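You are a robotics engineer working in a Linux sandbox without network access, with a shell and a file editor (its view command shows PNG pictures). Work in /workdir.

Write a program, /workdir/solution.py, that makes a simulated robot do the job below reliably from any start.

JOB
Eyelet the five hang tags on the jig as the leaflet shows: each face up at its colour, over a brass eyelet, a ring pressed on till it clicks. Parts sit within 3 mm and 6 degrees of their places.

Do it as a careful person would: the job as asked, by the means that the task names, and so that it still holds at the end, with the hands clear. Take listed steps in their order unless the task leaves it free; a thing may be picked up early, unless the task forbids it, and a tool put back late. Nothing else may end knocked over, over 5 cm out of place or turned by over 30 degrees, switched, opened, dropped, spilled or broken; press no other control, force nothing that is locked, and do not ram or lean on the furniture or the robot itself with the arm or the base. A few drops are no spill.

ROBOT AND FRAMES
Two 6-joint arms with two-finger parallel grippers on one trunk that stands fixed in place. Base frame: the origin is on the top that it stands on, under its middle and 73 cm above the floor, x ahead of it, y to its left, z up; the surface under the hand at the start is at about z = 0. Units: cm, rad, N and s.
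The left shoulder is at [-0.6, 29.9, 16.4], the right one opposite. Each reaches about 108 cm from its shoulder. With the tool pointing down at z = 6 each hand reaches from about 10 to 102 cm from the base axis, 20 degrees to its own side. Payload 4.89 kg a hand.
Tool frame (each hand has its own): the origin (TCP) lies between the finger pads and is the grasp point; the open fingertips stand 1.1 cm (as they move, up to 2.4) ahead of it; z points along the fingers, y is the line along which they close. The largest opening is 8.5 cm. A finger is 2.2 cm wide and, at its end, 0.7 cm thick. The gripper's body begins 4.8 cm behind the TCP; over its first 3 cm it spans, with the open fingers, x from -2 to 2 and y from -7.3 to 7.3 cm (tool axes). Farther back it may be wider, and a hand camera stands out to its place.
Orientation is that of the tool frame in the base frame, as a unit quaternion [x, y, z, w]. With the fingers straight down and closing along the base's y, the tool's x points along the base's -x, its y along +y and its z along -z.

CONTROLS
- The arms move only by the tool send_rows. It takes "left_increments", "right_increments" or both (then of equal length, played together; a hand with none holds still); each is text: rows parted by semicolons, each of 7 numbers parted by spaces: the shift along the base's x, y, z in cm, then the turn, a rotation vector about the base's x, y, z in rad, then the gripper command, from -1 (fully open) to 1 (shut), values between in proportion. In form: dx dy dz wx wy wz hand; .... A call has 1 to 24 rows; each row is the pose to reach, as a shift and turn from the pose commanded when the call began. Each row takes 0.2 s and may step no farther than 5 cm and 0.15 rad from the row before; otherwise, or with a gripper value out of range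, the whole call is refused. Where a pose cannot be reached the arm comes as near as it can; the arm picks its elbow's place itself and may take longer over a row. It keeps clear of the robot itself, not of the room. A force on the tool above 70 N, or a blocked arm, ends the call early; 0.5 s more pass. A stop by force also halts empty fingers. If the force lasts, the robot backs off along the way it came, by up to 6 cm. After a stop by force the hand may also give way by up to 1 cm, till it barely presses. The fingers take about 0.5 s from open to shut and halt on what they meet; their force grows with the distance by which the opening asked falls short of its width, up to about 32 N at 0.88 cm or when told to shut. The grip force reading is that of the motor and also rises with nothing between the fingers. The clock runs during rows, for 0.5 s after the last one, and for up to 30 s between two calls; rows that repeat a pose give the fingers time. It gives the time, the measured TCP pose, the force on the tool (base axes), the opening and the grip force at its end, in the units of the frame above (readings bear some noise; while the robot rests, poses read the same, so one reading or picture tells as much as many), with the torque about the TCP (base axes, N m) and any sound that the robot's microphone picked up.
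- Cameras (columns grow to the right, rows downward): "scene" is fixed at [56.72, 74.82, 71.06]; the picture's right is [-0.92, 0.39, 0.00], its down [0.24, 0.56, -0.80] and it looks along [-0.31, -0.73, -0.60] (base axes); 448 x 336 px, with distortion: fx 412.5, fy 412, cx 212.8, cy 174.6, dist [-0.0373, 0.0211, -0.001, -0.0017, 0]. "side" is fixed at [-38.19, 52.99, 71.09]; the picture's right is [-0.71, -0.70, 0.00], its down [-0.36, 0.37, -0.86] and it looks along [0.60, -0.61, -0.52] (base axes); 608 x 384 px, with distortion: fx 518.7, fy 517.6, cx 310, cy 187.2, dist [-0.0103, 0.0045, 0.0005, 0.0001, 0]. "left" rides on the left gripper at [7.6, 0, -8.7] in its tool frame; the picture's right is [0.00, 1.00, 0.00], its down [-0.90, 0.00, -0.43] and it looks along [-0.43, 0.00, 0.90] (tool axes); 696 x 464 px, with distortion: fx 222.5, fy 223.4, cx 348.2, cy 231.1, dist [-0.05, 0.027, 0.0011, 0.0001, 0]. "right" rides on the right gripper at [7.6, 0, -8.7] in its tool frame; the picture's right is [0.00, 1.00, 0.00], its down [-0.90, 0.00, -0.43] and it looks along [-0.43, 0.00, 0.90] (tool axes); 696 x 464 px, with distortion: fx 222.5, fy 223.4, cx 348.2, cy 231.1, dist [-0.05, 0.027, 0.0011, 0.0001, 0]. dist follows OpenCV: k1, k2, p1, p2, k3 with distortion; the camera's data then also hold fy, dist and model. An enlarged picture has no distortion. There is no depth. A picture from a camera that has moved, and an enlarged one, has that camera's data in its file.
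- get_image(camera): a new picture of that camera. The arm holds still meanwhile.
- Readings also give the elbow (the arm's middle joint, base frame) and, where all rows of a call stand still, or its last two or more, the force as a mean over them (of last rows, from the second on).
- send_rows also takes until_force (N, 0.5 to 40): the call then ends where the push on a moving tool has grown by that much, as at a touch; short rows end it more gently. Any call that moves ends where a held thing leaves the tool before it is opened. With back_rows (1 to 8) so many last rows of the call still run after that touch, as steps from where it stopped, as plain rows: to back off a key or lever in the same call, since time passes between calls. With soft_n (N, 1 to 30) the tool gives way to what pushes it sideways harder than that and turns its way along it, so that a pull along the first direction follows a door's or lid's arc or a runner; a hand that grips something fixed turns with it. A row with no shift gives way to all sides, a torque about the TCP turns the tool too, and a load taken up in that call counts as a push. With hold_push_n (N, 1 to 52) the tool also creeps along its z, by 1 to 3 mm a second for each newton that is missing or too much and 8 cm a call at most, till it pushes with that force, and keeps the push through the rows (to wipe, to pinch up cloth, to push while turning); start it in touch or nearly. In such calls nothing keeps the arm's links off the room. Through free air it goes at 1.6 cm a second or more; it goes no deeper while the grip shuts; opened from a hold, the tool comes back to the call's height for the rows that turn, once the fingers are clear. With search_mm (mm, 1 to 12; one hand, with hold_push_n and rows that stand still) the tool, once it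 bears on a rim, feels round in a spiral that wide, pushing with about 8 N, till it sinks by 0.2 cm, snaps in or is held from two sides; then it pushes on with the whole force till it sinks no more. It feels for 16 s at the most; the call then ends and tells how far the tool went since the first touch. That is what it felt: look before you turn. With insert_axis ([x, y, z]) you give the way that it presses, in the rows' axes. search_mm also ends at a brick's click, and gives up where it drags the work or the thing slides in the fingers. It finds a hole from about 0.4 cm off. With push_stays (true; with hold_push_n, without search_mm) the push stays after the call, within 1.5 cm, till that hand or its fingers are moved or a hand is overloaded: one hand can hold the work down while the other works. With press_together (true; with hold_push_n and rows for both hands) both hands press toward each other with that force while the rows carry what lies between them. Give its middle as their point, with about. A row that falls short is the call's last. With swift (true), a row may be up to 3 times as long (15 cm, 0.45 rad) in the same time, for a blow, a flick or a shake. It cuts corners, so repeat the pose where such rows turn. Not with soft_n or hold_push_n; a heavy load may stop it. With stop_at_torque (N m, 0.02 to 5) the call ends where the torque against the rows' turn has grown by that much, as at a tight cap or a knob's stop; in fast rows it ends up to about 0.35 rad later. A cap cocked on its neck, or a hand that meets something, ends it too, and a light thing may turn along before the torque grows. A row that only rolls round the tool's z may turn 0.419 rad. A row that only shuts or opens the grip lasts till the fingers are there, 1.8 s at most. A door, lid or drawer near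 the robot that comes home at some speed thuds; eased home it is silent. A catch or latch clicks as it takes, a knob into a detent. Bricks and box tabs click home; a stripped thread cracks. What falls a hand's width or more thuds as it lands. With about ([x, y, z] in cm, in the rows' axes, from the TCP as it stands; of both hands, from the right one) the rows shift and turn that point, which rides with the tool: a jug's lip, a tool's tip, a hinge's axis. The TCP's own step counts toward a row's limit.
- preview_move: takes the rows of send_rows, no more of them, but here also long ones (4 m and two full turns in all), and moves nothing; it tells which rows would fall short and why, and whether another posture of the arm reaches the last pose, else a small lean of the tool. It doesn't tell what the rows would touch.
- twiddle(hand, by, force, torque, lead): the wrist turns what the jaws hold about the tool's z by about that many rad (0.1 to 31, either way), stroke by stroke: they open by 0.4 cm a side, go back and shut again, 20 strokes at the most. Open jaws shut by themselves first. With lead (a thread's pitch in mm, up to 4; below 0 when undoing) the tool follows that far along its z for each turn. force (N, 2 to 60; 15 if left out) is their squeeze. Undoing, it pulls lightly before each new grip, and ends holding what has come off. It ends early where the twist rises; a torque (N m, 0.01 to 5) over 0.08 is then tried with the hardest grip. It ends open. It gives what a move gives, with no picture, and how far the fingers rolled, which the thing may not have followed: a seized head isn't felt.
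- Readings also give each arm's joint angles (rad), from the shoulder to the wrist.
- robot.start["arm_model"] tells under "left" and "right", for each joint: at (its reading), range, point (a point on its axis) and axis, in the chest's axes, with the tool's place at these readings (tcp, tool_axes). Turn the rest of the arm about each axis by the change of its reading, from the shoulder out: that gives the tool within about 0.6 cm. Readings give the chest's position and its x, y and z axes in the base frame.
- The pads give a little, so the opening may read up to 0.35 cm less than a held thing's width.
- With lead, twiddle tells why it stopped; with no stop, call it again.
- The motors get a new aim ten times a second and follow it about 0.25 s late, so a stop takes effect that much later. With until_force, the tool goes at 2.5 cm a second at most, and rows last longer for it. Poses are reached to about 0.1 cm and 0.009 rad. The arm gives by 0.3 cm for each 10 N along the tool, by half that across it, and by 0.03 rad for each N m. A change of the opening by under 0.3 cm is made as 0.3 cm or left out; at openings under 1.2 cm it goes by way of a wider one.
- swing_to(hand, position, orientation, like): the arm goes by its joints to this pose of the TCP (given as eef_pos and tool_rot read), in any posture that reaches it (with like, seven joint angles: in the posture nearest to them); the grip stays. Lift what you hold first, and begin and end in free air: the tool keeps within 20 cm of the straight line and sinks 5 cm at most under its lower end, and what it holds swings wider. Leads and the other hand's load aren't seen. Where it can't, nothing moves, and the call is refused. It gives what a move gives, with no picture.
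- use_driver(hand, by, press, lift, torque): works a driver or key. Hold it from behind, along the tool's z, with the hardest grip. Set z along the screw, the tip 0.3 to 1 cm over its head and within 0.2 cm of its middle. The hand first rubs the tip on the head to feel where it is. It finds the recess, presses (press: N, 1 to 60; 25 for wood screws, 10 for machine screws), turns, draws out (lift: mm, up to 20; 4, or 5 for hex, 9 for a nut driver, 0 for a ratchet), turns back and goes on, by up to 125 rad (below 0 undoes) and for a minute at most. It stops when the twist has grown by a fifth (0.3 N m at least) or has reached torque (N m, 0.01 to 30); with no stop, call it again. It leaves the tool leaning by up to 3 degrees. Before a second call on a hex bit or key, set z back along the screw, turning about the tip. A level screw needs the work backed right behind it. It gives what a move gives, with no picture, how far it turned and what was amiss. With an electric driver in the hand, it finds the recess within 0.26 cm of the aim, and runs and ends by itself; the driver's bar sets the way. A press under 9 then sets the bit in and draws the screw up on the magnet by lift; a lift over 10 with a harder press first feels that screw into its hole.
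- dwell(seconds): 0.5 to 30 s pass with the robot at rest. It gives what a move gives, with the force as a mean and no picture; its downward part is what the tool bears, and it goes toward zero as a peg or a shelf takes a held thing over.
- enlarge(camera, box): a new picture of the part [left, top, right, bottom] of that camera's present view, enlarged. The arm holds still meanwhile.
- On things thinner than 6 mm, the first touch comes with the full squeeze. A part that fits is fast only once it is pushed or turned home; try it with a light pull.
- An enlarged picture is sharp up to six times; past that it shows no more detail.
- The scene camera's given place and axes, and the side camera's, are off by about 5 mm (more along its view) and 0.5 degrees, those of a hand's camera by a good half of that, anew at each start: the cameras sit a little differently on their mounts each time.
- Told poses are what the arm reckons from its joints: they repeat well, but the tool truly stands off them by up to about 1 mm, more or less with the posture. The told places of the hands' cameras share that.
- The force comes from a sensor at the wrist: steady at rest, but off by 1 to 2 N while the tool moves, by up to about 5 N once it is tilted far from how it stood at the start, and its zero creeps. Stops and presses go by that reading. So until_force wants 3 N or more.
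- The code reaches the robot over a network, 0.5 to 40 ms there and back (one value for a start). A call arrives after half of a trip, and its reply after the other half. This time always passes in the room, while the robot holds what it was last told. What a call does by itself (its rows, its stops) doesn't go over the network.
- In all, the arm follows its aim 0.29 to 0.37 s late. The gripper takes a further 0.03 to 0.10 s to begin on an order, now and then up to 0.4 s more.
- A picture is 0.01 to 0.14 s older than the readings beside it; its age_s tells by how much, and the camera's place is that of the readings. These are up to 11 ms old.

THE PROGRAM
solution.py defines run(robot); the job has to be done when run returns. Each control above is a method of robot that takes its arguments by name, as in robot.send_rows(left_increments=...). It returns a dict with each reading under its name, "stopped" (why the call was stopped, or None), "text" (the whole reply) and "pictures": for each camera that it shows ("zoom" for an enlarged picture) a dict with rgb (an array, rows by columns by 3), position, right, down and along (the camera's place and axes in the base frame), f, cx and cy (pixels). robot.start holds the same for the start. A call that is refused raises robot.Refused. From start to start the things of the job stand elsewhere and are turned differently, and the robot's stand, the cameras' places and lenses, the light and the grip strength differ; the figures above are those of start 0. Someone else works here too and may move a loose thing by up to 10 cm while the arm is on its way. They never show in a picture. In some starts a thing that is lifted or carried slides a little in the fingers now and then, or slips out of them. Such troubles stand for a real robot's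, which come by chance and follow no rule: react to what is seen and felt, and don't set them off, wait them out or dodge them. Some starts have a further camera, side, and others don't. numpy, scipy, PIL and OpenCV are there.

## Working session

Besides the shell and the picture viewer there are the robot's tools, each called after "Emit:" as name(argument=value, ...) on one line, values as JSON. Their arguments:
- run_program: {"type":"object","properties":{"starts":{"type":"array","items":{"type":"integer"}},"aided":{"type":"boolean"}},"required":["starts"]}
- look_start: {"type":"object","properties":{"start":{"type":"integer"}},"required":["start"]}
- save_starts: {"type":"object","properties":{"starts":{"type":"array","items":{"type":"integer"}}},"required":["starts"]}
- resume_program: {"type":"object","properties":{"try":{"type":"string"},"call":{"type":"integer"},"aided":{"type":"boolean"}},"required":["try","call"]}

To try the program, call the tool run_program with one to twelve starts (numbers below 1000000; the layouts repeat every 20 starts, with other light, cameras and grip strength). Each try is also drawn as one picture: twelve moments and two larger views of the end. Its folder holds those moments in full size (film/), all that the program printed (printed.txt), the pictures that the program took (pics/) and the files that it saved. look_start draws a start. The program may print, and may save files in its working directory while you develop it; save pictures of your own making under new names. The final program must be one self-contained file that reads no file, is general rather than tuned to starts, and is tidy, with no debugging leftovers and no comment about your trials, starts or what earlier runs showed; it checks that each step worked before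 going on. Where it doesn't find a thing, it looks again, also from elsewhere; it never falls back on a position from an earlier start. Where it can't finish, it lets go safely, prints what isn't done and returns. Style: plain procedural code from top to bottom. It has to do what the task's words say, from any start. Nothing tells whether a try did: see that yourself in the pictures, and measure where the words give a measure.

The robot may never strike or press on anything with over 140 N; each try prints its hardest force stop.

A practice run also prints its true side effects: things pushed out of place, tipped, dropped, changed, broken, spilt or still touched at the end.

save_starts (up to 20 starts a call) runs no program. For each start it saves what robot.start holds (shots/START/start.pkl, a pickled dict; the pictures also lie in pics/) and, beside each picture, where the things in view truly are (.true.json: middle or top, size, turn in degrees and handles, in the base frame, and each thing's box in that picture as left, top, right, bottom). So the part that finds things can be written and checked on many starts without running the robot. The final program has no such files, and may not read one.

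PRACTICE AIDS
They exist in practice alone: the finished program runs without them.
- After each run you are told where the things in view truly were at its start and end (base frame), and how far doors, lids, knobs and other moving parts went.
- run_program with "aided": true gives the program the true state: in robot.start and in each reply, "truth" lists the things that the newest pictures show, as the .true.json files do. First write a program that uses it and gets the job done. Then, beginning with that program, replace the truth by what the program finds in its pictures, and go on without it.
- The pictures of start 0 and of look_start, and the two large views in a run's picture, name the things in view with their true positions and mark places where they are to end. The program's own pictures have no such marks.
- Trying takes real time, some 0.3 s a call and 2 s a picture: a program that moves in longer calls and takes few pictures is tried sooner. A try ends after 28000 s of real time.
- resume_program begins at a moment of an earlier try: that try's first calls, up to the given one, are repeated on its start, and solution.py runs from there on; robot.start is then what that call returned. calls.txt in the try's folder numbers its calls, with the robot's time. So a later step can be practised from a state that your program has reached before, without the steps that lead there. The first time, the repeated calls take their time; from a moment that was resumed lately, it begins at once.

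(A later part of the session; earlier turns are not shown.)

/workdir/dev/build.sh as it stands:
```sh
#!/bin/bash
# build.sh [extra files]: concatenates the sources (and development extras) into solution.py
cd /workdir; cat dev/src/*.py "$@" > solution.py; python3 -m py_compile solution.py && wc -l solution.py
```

Emit:
resume_program(try="028_start327", call=265)

```text
start 327: the program ran to its end; ended at 474 s after 86 calls; force stops 0; side effects: none; picture: runs/031_start327/film.png
truly, at the start (base frame, cm): eyelet jig middle [24.3, -8.4, 2.1], turned 174.0 degrees; brass eyelet middle [10.4, -19.5, 0.6], turned -89.0 degrees; red hang tag middle [23.8, 28.2, 1.6], turned -87.0 degrees; brass eyelet middle [8.8, -29.5, 0.6], turned 117.0 degrees; yellow hang tag middle [36.8, 21.0, 1.6], turned -92.0 degrees; brass eyelet middle [4.6, -29.6, 0.6], turned 92.0 degrees; green hang tag middle [23.8, 35.4, 1.6], turned -88.0 degrees; brass eyelet middle [26.3, -22.5, 1.2], turned -90.0 degrees; blue hang tag middle [23.8, 21.0, 1.6], turned -93.0 degrees; brass eyelet middle [26.3, -28.0, 1.2], turned -90.0 degrees; white hang tag middle [36.8, 28.2, 1.6], turned -89.0 degrees; black snap ring middle [30.4, -22.5, 1.1], turned 150.0 degrees; black snap ring middle [31.0, -29.1, 1.1], turned 125.0 degrees; black snap ring middle [32.0, -35.9, 1.1], turned 91.0 degrees; black snap ring middle [40.7, -20.5, 1.1], turned 33.0 degrees; black snap ring middle [36.7, -27.0, 1.1], turned 86.0 degrees
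truly, at the end (base frame, cm): eyelet jig middle [24.3, -8.4, 2.1], turned 174.0 degrees; brass eyelet middle [30.2, -12.9, 3.5], turned -95.0 degrees; red hang tag middle [23.8, 28.2, 1.6], turned -87.0 degrees; brass eyelet middle [36.6, -13.6, 3.6], turned 71.0 degrees; yellow hang tag middle [36.8, 21.0, 1.6], turned -92.0 degrees; brass eyelet middle [11.2, -10.7, 3.4], turned -154.0 degrees; green hang tag middle [23.8, 35.4, 1.6], turned -88.0 degrees; brass eyelet middle [23.9, -12.2, 3.5], turned -75.0 degrees; blue hang tag middle [23.8, 21.0, 1.6], turned -93.0 degrees; brass eyelet middle [17.6, -11.4, 3.4], turned -52.0 degrees; white hang tag middle [36.8, 28.2, 1.6], turned -89.0 degrees; black snap ring middle [30.4, -22.5, 1.1], turned 150.0 degrees; black snap ring middle [31.0, -29.1, 1.1], turned 125.0 degrees; black snap ring middle [32.0, -35.9, 1.1], turned 91.0 degrees; black snap ring middle [40.7, -20.5, 1.1], turned 33.0 degrees; black snap ring middle [36.7, -27.0, 1.1], turned 86.0 degrees
[(0, 'eyelet'), (1, 'eyelet'), (2, 'eyelet'), (3, 'eyelet'), (4, 'eyelet')]
```

```bash
cd /workdir; grep -v "^suspects\|^colour\|^pushes  \[\]\|^< push_clear\|preview no" runs/031_start327/log.txt | grep "^[<>] [tlsp]\|^grip plan\|^eyelet v\|^seated\|stopped\|25.0}" | grep -v survey | cut -c1-190 | head -60
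```

```text
> take <[ 15.32 -22.21   1.24] [ 0.477 -1.951 -0.074]> right
eyelet v000 0.269 <[ 15.2  -22.46   1.14] [ 0.035 -2.087  0.059]>
< take False c4
eyelet v002 0.681 <[ 15.29 -22.27   1.07] [ 0.487 -1.972 -0.068]>
> take <[ 15.29 -22.27   1.07] [ 0.487 -1.972 -0.068]> right
eyelet v003 0.674 <[ 15.31 -22.34   1.07] [ 0.484 -1.955 -0.066]>
grip plan eyelet cost 2.70 sink 0.00 part in tool <[-0.77  0.    3.17] [0.    2.892 0.   ]>
   c17 t370.8 r n3 [ 14.95 -22.36   3.21] err [-0.21  0.05  0.3 ] F [-9.7, -1.0, 11.2] w 1.16 34.4 {'until_force': 25.0}  
< take True c18
> set_aside right
< set_aside None c22
eyelet v005 0.767 <[ 36.55 -18.97   1.64] [ 0.074 -2.016  0.124]>
> take <[ 36.55 -18.97   1.64] [ 0.074 -2.016  0.124]> right
eyelet v006 0.744 <[ 36.55 -19.     1.66] [ 0.075 -2.018  0.126]>
grip plan eyelet cost 2.70 sink 0.00 part in tool <[0.   0.   3.21] [-0.    -3.142 -0.   ]>
   c34 t396.0 r n3 [ 36.12 -19.06   3.75] err [ 0.01 -0.    0.13] F [-0.6, -0.1, 3.1] w 1.32 38.1 {'until_force': 25.0}  
< take True c35
> set_aside right
   c39 t406.3 r n19 [ 35.63 -21.42   2.95] err [0.06 0.03 1.15] F [-0.1, -0.3, 0.1] w 1.24 35.9 {'until_force': 4.0} stopped in row 13 (right hand): the force on the tool changed by as much 
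< set_aside None c41
eyelet v008 0.769 <[ 35.81 -21.65   1.55] [-1.928 -0.593  0.125]>
> take <[ 35.81 -21.65   1.55] [-1.928 -0.593  0.125]> right
eyelet v009 0.689 <[ 35.88 -21.69   1.69] [-1.777 -0.95  -0.111]>
grip plan eyelet cost 0.00 sink 0.00 part in tool <[0.7  0.   2.95] [-0.    -2.442 -0.   ]>
   c53 t425.3 r n3 [ 35.36 -20.44   3.35] err [ 0.02 -0.02  0.01] F [0.0, -1.1, -0.2] w 2.2 38.5 {'until_force': 25.0}  
< take True c54
> set_aside right
   c58 t436.3 r n19 [ 36.15 -22.69   2.36] err [ 0.   -0.04  0.82] F [-0.3, 2.3, -1.7] w 2.2 38.7 {'until_force': 4.0} stopped in row 15 (right hand): the force on the tool changed by as muc
< set_aside None c60
eyelet v011 0.832 <[ 35.63 -21.61   0.12] [-0.  0.  0.]>
> take <[ 35.63 -21.61   0.12] [-0.  0.  0.]> right
eyelet v012 0.827 <[ 35.76 -21.78   0.6 ] [-0.  0.  0.]>
grip plan eyelet cost 0.00 sink 0.00 part in tool <[0.   0.   2.87] [ 0.613 -3.081 -0.   ]>
   c72 t454.9 r n3 [ 35.77 -21.79   3.48] err [ 0.03 -0.01  0.02] F [-0.2, -0.5, -0.1] w 1.16 32.6 {'until_force': 25.0}  
< take True c73
> lay right 4
   c81 t466.1 r n11 [ 11.19 -10.74   5.34] err [-0.01 -0.01  0.31] F [0.0, 0.3, 0.0] w 1.16 32.2 {'until_force': 4.0} stopped in row 11 (right hand): the force on the tool changed by as much
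seated eyelet v016 0.635 <[ 11.3  -10.63   2.62] [ 0.046  0.004 -1.681]> [-0.098  0.002 -0.01   0.013  0.016  0.   ]
< lay True c84
```

```bash
cd /workdir; bash dev/build.sh dev/dbg.py dev/drop.py; sed -i 's/^DROP_P=.*/DROP_P=dict(eyelet=0.6,tag=0.3,ring=0.5)/' solution.py
```

```text
1790 solution.py
```

Emit:
run_program(starts=[341,346,347,352])

```text
start 341: the program ran to its end; ended at 813 s after 600 calls; force stops 0; side effects: none; picture: runs/032_start341/film.png
truly, at the start (base frame, cm): eyelet jig middle [24.5, 0.5, 2.1], turned 8.0 degrees; brass eyelet middle [10.1, -21.6, 0.6], turned 69.0 degrees; red hang tag middle [23.8, 28.2, 1.6], turned -87.0 degrees; brass eyelet middle [0.2, -25.2, 0.6], turned -137.0 degrees; yellow hang tag middle [36.8, 21.0, 1.6], turned -92.0 degrees; brass eyelet middle [24.2, -34.6, 1.2], turned -7.0 degrees; green hang tag middle [23.8, 35.4, 1.6], turned -88.0 degrees; brass eyelet middle [26.3, -22.5, 1.2], turned -90.0 degrees; blue hang tag middle [23.8, 21.0, 1.6], turned -93.0 degrees; brass eyelet middle [27.0, -29.0, 1.2], turned 87.0 degrees; white hang tag middle [36.8, 28.2, 1.6], turned -89.0 degrees; black snap ring middle [32.3, -22.5, 1.1], turned -90.0 degrees; black snap ring middle [32.3, -28.0, 1.1], turned -90.0 degrees; black snap ring middle [30.3, -35.4, 1.1], turned 73.0 degrees; black snap ring middle [39.9, -20.7, 1.1], turned -166.0 degrees; black snap ring middle [39.9, -31.5, 1.1], turned -87.0 degrees
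truly, at the end (base frame, cm): eyelet jig middle [24.5, 0.5, 2.1], turned 8.0 degrees; brass eyelet middle [17.7, 3.4, 3.4], turned 30.0 degrees; red hang tag middle [11.8, -0.8, 3.1], turned 8.0 degrees; brass eyelet middle [11.3, 2.5, 3.4], turned -172.0 degrees; yellow hang tag middle [18.1, 0.0, 3.1], turned 7.0 degrees; brass eyelet middle [24.0, 4.3, 3.5], turned 52.0 degrees; green hang tag middle [24.5, 1.0, 3.2], turned 8.0 degrees; brass eyelet middle [36.7, 6.1, 3.6], turned -60.0 degrees; blue hang tag middle [30.8, 1.9, 3.2], turned 8.0 degrees; brass eyelet middle [30.4, 5.2, 3.5], turned 140.0 degrees; white hang tag middle [37.2, 2.8, 3.3], turned 8.0 degrees; black snap ring middle [17.7, 3.4, 3.7], turned -59.0 degrees; black snap ring middle [24.0, 4.3, 3.7], turned -38.0 degrees; black snap ring middle [11.3, 2.5, 3.6], turned 171.0 degrees; black snap ring middle [30.4, 5.2, 3.8], turned -136.0 degrees; black snap ring middle [36.7, 6.1, 3.9], turned -34.0 degrees

start 346: the program ran to its end; ended at 685 s after 553 calls; force stops 0; side effects: none; picture: runs/032_start346/film.png
truly, at the start (base frame, cm): eyelet jig middle [24.6, -1.0, 2.3], turned -90.0 degrees; brass eyelet middle [15.4, -22.5, 1.1], turned 86.0 degrees; red hang tag middle [23.8, 28.2, 1.6], turned -87.0 degrees; brass eyelet middle [3.7, -22.2, 0.6], turned 167.0 degrees; yellow hang tag middle [36.8, 21.0, 1.6], turned -92.0 degrees; green hang tag middle [23.8, 35.4, 1.6], turned -88.0 degrees; brass eyelet middle [26.3, -22.5, 1.2], turned -90.0 degrees; blue hang tag middle [23.8, 21.0, 1.6], turned -93.0 degrees; brass eyelet middle [26.3, -28.0, 1.2], turned -90.0 degrees; white hang tag middle [36.8, 28.2, 1.6], turned -89.0 degrees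; black snap ring middle [32.3, -22.5, 1.1], turned -90.0 degrees; black snap ring middle [31.4, -28.8, 1.1], turned -73.0 degrees; black snap ring middle [31.8, -37.6, 1.1], turned -10.0 degrees; black snap ring middle [40.4, -20.5, 1.1], turned -123.0 degrees; black snap ring middle [38.1, -31.6, 1.1], turned 170.0 degrees; eyelet leaflet middle [54.7, -1.0, 13.9], turned -90.0 degrees
truly, at the end (base frame, cm): eyelet jig middle [29.5, -3.2, 2.3], turned -89.0 degrees; brass eyelet middle [33.2, 9.6, 3.6], turned 114.0 degrees; red hang tag middle [29.8, 9.6, 3.3], turned -90.0 degrees; brass eyelet middle [33.3, -3.2, 3.6], turned 144.0 degrees; yellow hang tag middle [29.8, 3.2, 3.3], turned -89.0 degrees; brass eyelet middle [33.3, 3.2, 3.6], turned 142.0 degrees; green hang tag middle [29.9, -3.2, 3.3], turned -90.0 degrees; brass eyelet middle [33.4, -9.6, 3.6], turned -134.0 degrees; blue hang tag middle [29.9, -9.6, 3.3], turned -90.0 degrees; brass eyelet middle [33.4, -16.0, 3.6], turned -67.0 degrees; white hang tag middle [30.0, -16.0, 3.3], turned -90.0 degrees; black snap ring middle [33.2, 9.6, 3.9], turned -112.0 degrees; black snap ring middle [33.4, -16.0, 3.9], turned -42.0 degrees; black snap ring middle [33.3, 3.2, 3.9], turned 57.0 degrees; black snap ring middle [33.4, -9.6, 3.9], turned -123.0 degrees; black snap ring middle [33.3, -3.2, 3.9], turned -111.0 degrees

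start 347: the program ran to its end; ended at 901 s after 743 calls; force stops 0; side effects: none; picture: runs/032_start347/film.png
truly, at the start (base frame, cm): eyelet jig middle [24.3, -8.4, 2.1], turned 174.0 degrees; brass eyelet middle [10.4, -19.5, 0.6], turned -89.0 degrees; red hang tag middle [23.8, 28.2, 1.6], turned -87.0 degrees; brass eyelet middle [8.8, -29.5, 0.6], turned 117.0 degrees; yellow hang tag middle [36.8, 21.0, 1.6], turned -92.0 degrees; brass eyelet middle [4.6, -29.6, 0.6], turned 92.0 degrees; green hang tag middle [23.8, 35.4, 1.6], turned -88.0 degrees; brass eyelet middle [26.3, -22.5, 1.2], turned -90.0 degrees; blue hang tag middle [23.8, 21.0, 1.6], turned -93.0 degrees; brass eyelet middle [26.3, -28.0, 1.2], turned -90.0 degrees; white hang tag middle [36.8, 28.2, 1.6], turned -89.0 degrees; black snap ring middle [30.4, -22.5, 1.1], turned 150.0 degrees; black snap ring middle [31.0, -29.1, 1.1], turned 125.0 degrees; black snap ring middle [32.0, -35.9, 1.1], turned 91.0 degrees; black snap ring middle [40.7, -20.5, 1.1], turned 33.0 degrees; black snap ring middle [36.7, -27.0, 1.1], turned 86.0 degrees
truly, at the end (base frame, cm): eyelet jig middle [24.3, -8.4, 2.1], turned 174.0 degrees; brass eyelet middle [23.9, -12.2, 3.5], turned -95.0 degrees; red hang tag middle [36.9, -10.3, 3.3], turned 174.0 degrees; brass eyelet middle [30.2, -12.9, 3.5], turned 104.0 degrees; yellow hang tag middle [30.5, -9.6, 3.2], turned 173.0 degrees; brass eyelet middle [36.6, -13.6, 3.6], turned 38.0 degrees; green hang tag middle [24.2, -8.8, 3.2], turned 173.0 degrees; brass eyelet middle [17.6, -11.4, 3.4], turned -74.0 degrees; blue hang tag middle [17.9, -8.1, 3.1], turned 173.0 degrees; brass eyelet middle [11.1, -10.8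, 3.4], turned -78.0 degrees; white hang tag middle [11.5, -7.4, 3.1], turned 173.0 degrees; black snap ring middle [36.6, -13.6, 3.9], turned 144.0 degrees; black snap ring middle [11.1, -10.8, 3.6], turned -12.0 degrees; black snap ring middle [30.2, -12.9, 3.8], turned 136.0 degrees; black snap ring middle [23.9, -12.2, 3.7], turned 71.0 degrees; black snap ring middle [17.6, -11.4, 3.7], turned 57.0 degrees

start 352: the program ran to its end; ended at 1234 s after 968 calls; force stops 0; side effects: none; picture: runs/032_start352/film.png
truly, at the start (base frame, cm): eyelet jig middle [26.9, 1.8, 2.1], turned 148.0 degrees; brass eyelet middle [14.0, -23.0, 0.6], turned 35.0 degrees; red hang tag middle [28.8, 33.2, 1.6], turned -87.0 degrees; brass eyelet middle [21.5, -23.5, 1.2], turned -106.0 degrees; yellow hang tag middle [41.8, 26.0, 1.6], turned -92.0 degrees; brass eyelet middle [22.0, -32.5, 1.2], turned 92.0 degrees; green hang tag middle [28.8, 40.4, 1.6], turned -88.0 degrees; brass eyelet middle [31.3, -17.5, 1.2], turned -90.0 degrees; blue hang tag middle [28.8, 26.0, 1.6], turned -93.0 degrees; brass eyelet middle [31.3, -23.0, 1.2], turned -90.0 degrees; white hang tag middle [41.8, 33.2, 1.6], turned -89.0 degrees; black snap ring middle [37.3, -17.5, 1.1], turned -90.0 degrees; black snap ring middle [37.0, -28.4, 1.1], turned 7.0 degrees; black snap ring middle [34.6, -35.4, 1.1], turned -94.0 degrees; black snap ring middle [42.8, -17.5, 1.1], turned -90.0 degrees; black snap ring middle [42.0, -29.0, 1.1], turned 64.0 degrees
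truly, at the end (base frame, cm): eyelet jig middle [26.9, 1.8, 2.1], turned 148.0 degrees; red hang tag middle [37.5, -5.1, 3.3], turned 148.0 degrees; brass eyelet middle [19.4, 2.0, 3.4], turned -55.0 degrees; yellow hang tag middle [32.1, -1.8, 3.2], turned 148.0 degrees; brass eyelet middle [14.0, 5.3, 3.3], turned 148.0 degrees; green hang tag middle [26.6, 1.5, 3.2], turned 149.0 degrees; brass eyelet middle [30.3, -4.7, 3.5], turned -77.0 degrees; blue hang tag middle [21.2, 5.0, 3.1], turned 148.0 degrees; brass eyelet middle [24.8, -1.4, 3.5], turned -55.0 degrees; white hang tag middle [15.7, 8.3, 3.0], turned 149.0 degrees; black snap ring middle [19.9, 2.5, 4.6], turned -55.0 degrees; black snap ring middle [35.7, -8.1, 3.9], turned 39.0 degrees; black snap ring middle [30.3, -4.7, 3.8], turned -38.0 degrees; black snap ring middle [24.8, -1.4, 3.7], turned -54.0 degrees; black snap ring middle [19.4, 2.0, 3.6], turned 79.0 degrees
Not done at station 5: ring not laid, ring not pressed home
```

```bash
cd /workdir; for s in 341 346 347 352; do f=runs/032_start$s/log.txt; echo "== $s drops: $(grep -c DROPPED $f) take False: $(grep -c '< take False' $f) pushes: $(grep -c '> push_clear' $f) aside: $(grep -c '> set_aside' $f) guard stops: $(grep -c '25.0} stopped in row . (.* hand): the force' $f) snaps: $(grep -c snap $f)"; done
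```

```text
== 341 drops: 8 take False: 1 pushes: 0 aside: 0 guard stops: 0 snaps: 5
== 346 drops: 5 take False: 0 pushes: 0 aside: 0 guard stops: 0 snaps: 5
== 347 drops: 6 take False: 6 pushes: 0 aside: 3 guard stops: 0 snaps: 5
== 352 drops: 7 take False: 10 pushes: 0 aside: 0 guard stops: 0 snaps: 4
```

```bash
cd /workdir; ls dev dev/src; wc -l dev/src/*; cat dev/final.sh dev/build.sh
```

```text
dev:
base.py
build.sh
dbg.py
deaf.py
drop.py
drop2.py
ed.py
exp1.py
exp2.py
exp3.py
exp4.py
exp5.py
final.sh
geo.py
geo_jig.py
geo_parts.py
lay.py
lay2.py
lib.py
m.png
m2.png
mont.py
rect.py
resume.py
sc0.png
sc1.png
show.py
src
src_v1
src_v2
src_v3
src_v4
story.py
sum.py
t1.py
t2.py
t3.py
t4.py
t5.py
t6.py
unused.py

dev/src:
00_head.py
10_geometry.py
20_shapes.py
30_vision.py
40_motion.py
50_plan.py
60_find.py
70_steps.py
80_run.py
   65 dev/src/00_head.py
   82 dev/src/10_geometry.py
  173 dev/src/20_shapes.py
  181 dev/src/30_vision.py
  119 dev/src/40_motion.py
  311 dev/src/50_plan.py
  347 dev/src/60_find.py
  335 dev/src/70_steps.py
   86 dev/src/80_run.py
 1699 total
#!/bin/bash
# final.sh: the program without development notes
cd /workdir; cat dev/src/*.py | grep -v '^ *note(' > solution.py; python3 -m py_compile solution.py && wc -l solution.py
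#!/bin/bash
# build.sh [extra files]: concatenates the sources (and development extras) into solution.py
cd /workdir; cat dev/src/*.py "$@" > solution.py; python3 -m py_compile solution.py && wc -l solution.py
```

```bash
cd /workdir; tail -n 120 runs/032_start352/log.txt | cut -c1-220
```

```text
colour  ring [153.82  156.285 154.468] 0.5849304
   c837 t1077.2 r n18 [ 46.62 -31.04  22.  ] err [-0.04  0.01  0.01] F [0.3, 0.2, 0.7] w 8.53 0.1   
   c838 t1079.1 r n6 [ 48. -40.  22.] err [ 0.02 -0.04 -0.03] F [0.9, -0.3, 0.2] w 8.53 0.0   
suspects v233 ring [[0.500 [ 47.163 -79.337   0.688]] [0.390 [73.385 -2.49   0.688]] [0.350 [ 52.708 -76.649   0.688]] [0.340 [ 77.464 -42.938   0.688]] [0.330 [ 77.464 -40.063   0.688]] [0.330 [36.096 -9.28   2.288]] [0
   c841 t1082.5 r n12 [ 38. -33.  48.] err [ 0.   -0.05  0.02] F [0.6, 0.3, -0.3] w 8.53 0.0   
   c843 t1085.5 l n12 [48. 40. 22.] err [ 0.01 -0.03 -0.04] F [-0.2, -0.5, -0.7] w 8.53 0.0   
suspects v234 ring [[0.51 [30.655 26.773  0.688]] [0.42 [30.655 33.94   0.688]] [0.41 [30.655 41.219  0.688]] [0.250 [77.397 41.498  0.688]] [0.2 [52.66  43.983  0.688]] [0.17 [72.006 42.734  0.688]] [0.17 [49.008  3.172
ring v235 0.174 <[30.6  26.66  0.69] [-0.008  0.078 -0.   ]>
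   c847 t1089.0 l n12 [38. 33. 48.] err [0.01 0.01 0.01] F [0.0, -0.2, -0.7] w 8.53 0.1   
   c849 t1093.2 r n18 [ 29.86 -60.19  28.86] err [-0.03  0.05 -0.01] F [0.7, 0.1, 0.3] w 8.53 0.1   
   c850 t1095.5 r n8 [ 22. -66.  22.] err [ 0.01 -0.04 -0.01] F [0.8, -0.3, 0.5] w 8.53 0.2   
suspects v236 ring [[0.340 [ 10.165 -45.768   0.688]] [0.330 [ -0.491 -42.577   0.688]] [0.320 [ 47.341 -80.97    0.688]] [0.280 [-15.567 -37.671   0.688]] [0.280 [  8.532 -35.02    0.688]] [0.270 [  5.943 -36.609   0.68
   c853 t1100.1 r n18 [ 38.07 -43.6   41.3 ] err [-0.03  0.   -0.02] F [0.6, 0.3, 0.3] w 8.53 0.0   
   c854 t1102.3 r n8 [ 38. -33.  48.] err [ 0.02 -0.01  0.05] F [0.4, 0.1, 0.3] w 8.53 0.1   
   c856 t1106.6 l n18 [29.87 60.19 28.86] err [-0.01  0.02 -0.  ] F [-0.1, -0.3, -0.2] w 8.53 0.0   
   c857 t1108.8 l n8 [22. 66. 22.] err [ 0.04 -0.06  0.04] F [0.3, -1.2, -0.4] w 8.53 0.1   
suspects v237 ring [[0.500 [42.599 68.408  0.688]] [0.340 [26.066 43.632  0.688]] [0.32 [10.911 35.763  0.688]] [0.320 [ 39.047 102.518   0.688]] [0.300 [ 1.614 42.539  0.688]] [0.3 [42.494 88.848  0.688]] [0.280 [ 8.706
ring v238 0.597 <[41.61 68.38  1.78] [1.786 0.012 0.012]>
colour  ring [55.629 42.091 34.364] 14.495689
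< survey None c859
> take <[41.63 67.5   1.59] [-1.356 -0.012  0.012]> left
   c862 t1112.9 l n13 [41.62 67.94  8.81] err [ 0.03  0.05 -0.03] F [-0.1, -1.1, -0.7] w 4.11 0.1   
ring v239 0.567 <[41.22 67.16  1.42] [-1.153  0.001 -0.001]>
colour  ring [67.12  57.359 50.385] 11.853779
< take False c863
> take <[41.22 67.16  1.42] [-1.153  0.004  0.003]> left
   c866 t1114.2 l n2 [41.22 67.57  8.72] err [-0.01 -0.01 -0.02] F [-0.3, -0.3, -0.5] w 4.11 0.1   
ring v240 0.561 <[41.38 66.18  1.33] [-1.133  0.    -0.   ]>
colour  ring [71.828 56.66  49.856] 14.387516
< take False c867
> take <[41.38 66.18  1.33] [-1.133  0.003  0.004]> left
   c870 t1116.5 l n7 [41.38 69.69  8.43] err [-0.03 -0.    0.01] F [-0.4, -2.0, -2.2] w 4.11 0.0   
ring v241 0.328 <[40.68 66.87  1.43] [-1.498 -0.004  0.004]>
< take False c871
> survey [ring] [41.383 66.185  1.326]
   c873 t1119.5 l n11 [41.38 66.18 17.  ] err [ 0.03  0.01 -0.02] F [-0.6, 0.0, -1.2] w 8.53 0.1   
suspects v242 ring [[0.500 [25.205 81.881  0.688]] [0.44 [30.972 41.339  0.688]] [0.430 [55.115 68.309  0.688]] [0.340 [ 52.063 103.933   0.688]] [0.340 [25.055 43.918  0.688]] [0.330 [50.258 92.272  0.688]] [0.330 [51.5
   c876 t1124.1 l n18 [41.38 66.2  17.  ] err [ 0.02 -0.01  0.05] F [0.6, 0.0, -1.5] w 8.53 0.0   
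   c877 t1126.4 l n8 [41.38 66.18 17.  ] err [ 0.03  0.03 -0.02] F [0.2, -1.8, -1.2] w 8.53 0.1   
suspects v243 ring [[0.690 [30.22  69.058  0.688]] [0.510 [45.671 69.02   0.688]] [0.450 [37.123 68.915  0.688]] [0.41 [25.574 34.066  0.688]] [0.4 [30.957 26.735  0.688]] [0.390 [34.859 45.705  0.688]] [0.370 [39.002 45
ring v244 0.347 <[29.24 69.47  2.14] [1.603 0.045 0.045]>
ring v245 0.613 <[46.21 69.57  1.8 ] [ 1.567 -0.065 -0.065]>
colour  ring [ 0.224 14.018 41.749] -34.628723
< survey None c880
> take <[46.21 69.57  1.8 ] [ 1.567 -0.065 -0.065]> left
   c883 t1132.5 l n21 [45.82 64.83  8.49] err [-0.05 -0.06  0.05] F [-1.3, 1.1, 2.0] w 4.22 0.1   
ring v246 0.242 <[45.62 69.16  1.84] [0.393 1.487 0.005]>
< take False c884
> survey [ring] [46.209 69.575  1.796]
   c886 t1135.7 l n12 [46.21 69.57 17.  ] err [-0.02 -0.02  0.01] F [0.3, -0.9, -0.7] w 8.53 0.2   
suspects v247 ring [[0.530 [28.796 84.207  0.688]] [0.490 [58.705 68.613  0.688]] [0.350 [ 55.547 106.545   0.688]] [0.350 [53.848 94.703  0.688]] [0.340 [ 6.879 45.328  0.688]] [0.330 [27.081 44.012  0.688]] [0.33 [52.3
ring v248 0.519 <[57.88 68.55  1.77] [1.686 0.024 0.024]>
   c890 t1140.5 l n18 [46.22 69.57 17.  ] err [-0.03 -0.04 -0.03] F [-0.7, 0.0, -0.6] w 8.53 0.0   
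   c891 t1142.7 l n8 [46.21 69.57 17.  ] err [ 0.01 -0.01  0.01] F [-1.3, -0.8, -0.4] w 8.53 0.0   
suspects v249 ring [[0.480 [29.715 69.917  0.688]] [0.480 [52.752 69.488  0.688]] [0.41 [38.436 35.465  0.688]] [0.4 [25.602 40.992  0.688]] [0.390 [34.745 45.819  0.688]] [0.390 [41.271 45.819  0.688]] [0.340 [49.82  71
ring v250 0.468 <[30.6  71.01  1.75] [1.498 0.409 0.007]>
ring v251 0.383 <[53.62 68.53  1.77] [-1.51   0.439 -0.034]>
   c896 t1147.0 l n15 [46.21 69.57 17.  ] err [ 0.02 -0.01  0.01] F [-0.9, -0.5, -0.4] w 8.53 0.0   
suspects v252 ring [[0.530 [20.845 83.377  0.688]] [0.49 [50.687 68.49   0.688]] [0.470 [20.988 96.242  0.688]] [0.350 [77.123 60.52   0.688]] [0.350 [77.123 54.317  0.688]] [0.340 [62.071 45.069  0.688]] [0.340 [64.822 
ring v253 0.620 <[19.57 83.79  1.78] [-1.11   1.112 -0.001]>
colour  ring [19.994 20.3   39.752] -19.604685
< survey None c898
> take <[20.2  84.43  1.78] [ 1.71  -0.001 -1.211]> left
   c901 t1151.5 l n15 [16.83 81.06  8.47] err [-0.    0.04 -0.02] F [-0.7, 0.4, 0.8] w 4.22 0.1   
ring v254 0.032 <[18.87 84.62  0.72] [ 0.026 -0.023  0.   ]>
< take False c902
> survey [ring] [20.203 84.426  1.777]
   c904 t1155.9 l n18 [17.06 83.83 16.28] err [0.07 0.   0.04] F [0.0, -0.6, 0.3] w 8.47 0.0   
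   c905 t1157.3 l n4 [20.2  84.43 17.  ] err [-0.01  0.03 -0.02] F [-1.3, -1.2, 0.0] w 8.47 0.0   
suspects v255 ring [[0.540 [  1.643 126.672   0.688]] [0.47 [-1.003 43.303  0.688]] [0.430 [10.621 69.845  0.688]] [0.420 [22.32  71.649  0.688]] [0.390 [22.839 76.018  0.688]] [0.34 [ 8.38  44.078  0.688]] [0.320 [25.78
   c908 t1162.0 l n18 [20.18 84.44 17.  ] err [-0.02  0.01  0.06] F [-0.2, -0.6, -0.5] w 8.47 0.0   
   c909 t1164.2 l n8 [20.2  84.43 17.  ] err [-0.02  0.01 -0.06] F [-0.4, -1.1, -0.6] w 8.47 0.0   
suspects v256 ring [[0.410 [17.253 71.361  0.688]] [0.390 [40.576 46.023  0.688]] [0.390 [ 26.32  113.533   0.688]] [0.36 [13.388 78.909  0.688]] [0.360 [ 28.877 119.668   0.688]] [0.300 [ 22.952 108.465   0.688]] [0.3 [
   c912 t1168.2 l n15 [20.2  84.43 17.  ] err [-0.03  0.   -0.03] F [-0.5, -0.4, -0.9] w 8.47 0.1   
suspects v257 ring [[0.480 [ 4.655 93.451  0.688]] [0.440 [-3.887 90.903  0.688]] [0.430 [-12.217  94.203   0.688]] [0.410 [-12.075  97.421   0.688]] [0.390 [35.986 72.94   0.688]] [0.360 [19.858 71.09   0.688]] [0.290 [
ring v258 0.467 <[ 3.31 94.04  1.75] [-1.098  1.124 -0.018]>
   c916 t1171.8 l n12 [22. 66. 22.] err [0.04 0.   0.02] F [-0.1, -1.3, -0.8] w 8.47 0.1   
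suspects v259 ring [[0.500 [42.608 68.434  0.688]] [0.390 [-16.482  46.435   0.688]] [0.320 [ 39.055 102.544   0.688]] [0.31 [10.92  35.684  0.688]] [0.31 [26.218 43.802  0.688]] [0.300 [ 0.194 42.852  0.688]] [0.3 [42.2
ring v260 0.475 <[43.58 67.45  1.77] [-1.374 -0.001  0.001]>
   c920 t1175.8 l n14 [30. 52. 22.] err [-0.01 -0.02  0.01] F [-0.2, 0.2, -0.1] w 8.47 0.1   
suspects v261 ring [[0.550 [ 7.613 72.94   0.688]] [0.490 [-2.287 69.996  0.688]] [0.400 [ 8.669 47.395  0.688]] [0.380 [-0.274 83.598  0.688]] [0.380 [-2.535 90.306  0.688]] [0.37 [41.928 67.512  0.688]] [0.350 [-11.914
   c923 t1179.9 l n15 [48. 40. 22.] err [-0.06 -0.02 -0.02] F [0.3, 0.0, -0.3] w 8.47 0.1   
suspects v262 ring [[0.47 [30.63  26.819  0.688]] [0.42 [30.773 33.949  0.688]] [0.39 [30.773 41.086  0.688]] [0.390 [44.046 82.183  0.688]] [0.270 [77.373 41.756  0.688]] [0.17 [50.865 75.258  0.688]] [0.17 [49.126  2.7
ring v263 0.184 <[32.08 26.44  1.69] [-0.033 -1.1   -0.018]>
   c927 t1182.9 l n9 [36. 28. 22.] err [-0.02  0.05 -0.01] F [0.1, -0.7, -0.3] w 8.47 0.0   
suspects v264 ring [[0.47 [30.843 39.755  0.688]] [0.45 [38.023 32.55   0.688]] [0.410 [27.426  6.336  2.888]] [0.380 [32.785  3.092  3.188]] [0.380 [22.197  9.979  3.188]] [0.360 [25.272  9.198  0.688]] [0.330 [30.869  
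ring v265 0.668 <[30.17 39.94  1.85] [-0.003  1.495  0.003]>
colour  ring [75.866 49.391 21.78 ] 40.84868
   c931 t1187.1 l n15 [22. 20. 22.] err [0.08 0.05 0.05] F [-0.1, 0.3, -1.1] w 8.47 0.0   
suspects v266 ring [[0.570 [25.284  9.16   2.088]] [0.430 [21.142  9.631  2.988]] [0.430 [31.566  3.185  3.088]] [0.430 [-6.381 36.938  0.688]] [0.420 [20.233 14.187  0.688]] [0.380 [26.412  6.572  3.688]] [0.380 [20.571
ring v267 0.667 <[24.87 10.52  3.24] [ 1.371 -0.817 -0.022]>
colour  ring [ 59.448  81.579 136.575] -66.061745
   c935 t1191.9 l n18 [38. 33. 48.] err [ 0.   -0.03  0.02] F [-0.1, -0.2, -1.1] w 8.47 0.1   
   c937 t1196.2 r n18 [26.39 -6.6  25.82] err [ 0.    0.02 -0.05] F [0.8, 0.4, 0.8] w 8.53 0.1   
   c938 t1197.8 r n5 [22. -3. 22.] err [-0.03 -0.01  0.05] F [0.4, 0.0, 0.4] w 8.53 0.1   
suspects v268 ring [[0.52 [32.445 -1.193  3.388]] [0.500 [20.158  9.683  2.688]] [0.450 [40.472 -3.094  3.688]] [0.440 [31.071  2.426  3.688]] [0.420 [36.322 -0.725  3.688]] [0.420 [25.236  5.908  3.688]] [0.390 [-18.064
ring v269 0.464 <[33.83 -2.36  4.48] [-0.858 -1.431 -0.027]>
ring v270 0.679 <[20.15  8.96  3.62] [-0.512 -0.919 -0.066]>
colour  ring [143.238 144.766 143.84 ] 0.16178894
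ring v271 0.221 <[39.46 -3.82  4.15] [-0.475  0.055 -0.013]>
   c944 t1203.1 r n19 [34. -3. 22.] err [ 0.02 -0.02  0.  ] F [0.1, 0.3, 0.5] w 8.53 0.1   
suspects v272 ring [[0.460 [20.222  9.695  3.188]] [0.430 [26.836  2.249  3.288]] [0.430 [25.317  6.483  3.688]] [0.400 [41.16  -0.999  2.388]] [0.380 [36.547  3.223  0.688]] [0.380 [31.115  2.949  3.388]] [0.360 [37.7  
ring v273 0.247 <[20.81  9.22  3.76] [-0.245 -0.446  0.033]>
   c948 t1207.5 r n16 [ 22. -20.  22.] err [ 0.    0.04 -0.03] F [0.5, 0.2, 0.5] w 8.53 0.1   
suspects v274 ring [[0.430 [40.496 -2.965  3.488]] [0.430 [ -7.37  -37.453   0.688]] [0.340 [30.098 -6.79   0.688]] [0.320 [34.762 -9.679  0.888]] [0.300 [36.849 -4.861  3.488]] [0.28 [ -0.806 -40.11    0.688]] [0.260 [2
   c951 t1211.6 r n15 [ 34. -27.  22.] err [ 0.06 -0.02 -0.04] F [0.4, 1.0, 1.0] w 8.53 0.1   
suspects v275 ring [[0.500 [30.546  1.928  3.088]] [0.450 [36.509 -0.886  3.288]] [0.410 [40.593 -3.141  3.488]] [0.380 [32.501 -1.736  3.488]] [0.380 [19.664  1.731  1.988]] [0.370 [25.456 -1.914  2.088]] [0.320 [29.842
ring v276 0.248 <[31.83  1.78  4.1 ] [-0.773 -1.306 -0.016]>
   c955 t1215.3 r n13 [ 32. -38.  22.] err [-0.03  0.04  0.01] F [0.9, 0.3, 0.4] w 8.53 0.2   
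suspects v277 ring [[0.420 [  1.964 -72.275   0.688]] [0.410 [  8.776 -48.22    0.688]] [0.320 [ 10.167 -37.931   0.688]] [0.260 [ 50.218 -76.61    0.688]] [0.240 [  4.808 -44.358   0.688]] [0.22 [ -1.259 -53.051   0.688
   c958 t1219.2 r n14 [ 48. -40.  22.] err [ 0.01  0.03 -0.06] F [0.0, 0.5, 0.1] w 8.53 0.1   
suspects v278 ring [[0.480 [ 47.146 -79.505   0.688]] [0.390 [73.511 -2.229  0.688]] [0.370 [35.937 -8.481  2.288]] [0.350 [ 52.654 -76.817   0.688]] [0.320 [ 77.553 -38.492   0.688]] [0.290 [34.985 -9.903  1.488]] [0.28
   c961 t1223.2 r n15 [ 30. -52.  22.] err [-0.01  0.   -0.01] F [0.5, 0.3, 0.4] w 8.53 0.0   
suspects v279 ring [[0.400 [  9.627 -46.717   0.688]] [0.220 [  3.163 -46.009   0.688]] [0.17 [ 38.544 -35.465   0.688]] [0.16 [ 62.103 -35.714   0.688]] [0.16 [ 53.944 -35.571   0.688]]]
   c964 t1227.0 r n14 [ 22. -66.  22.] err [0.05 0.04 0.05] F [1.2, 0.4, 0.4] w 8.53 0.1   
suspects v280 ring [[0.360 [ 10.311 -45.751   0.688]] [0.330 [  1.295 -34.574   0.688]] [0.310 [  8.429 -35.108   0.688]] [0.310 [ 47.382 -80.954   0.688]] [0.310 [ -0.451 -42.703   0.688]] [0.300 [-14.384 -37.871   0.68
< survey None c965
< fill None c965
   c967 t1231.8 r n18 [ 38.06 -43.6   41.3 ] err [ 0.01 -0.02 -0.05] F [0.7, -0.3, 0.4] w 8.53 0.0   
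   c968 t1234.0 r n8 [ 38. -33.  48.] err [-0.05  0.01  0.04] F [1.1, 0.1, 0.6] w 8.53 0.1   
```

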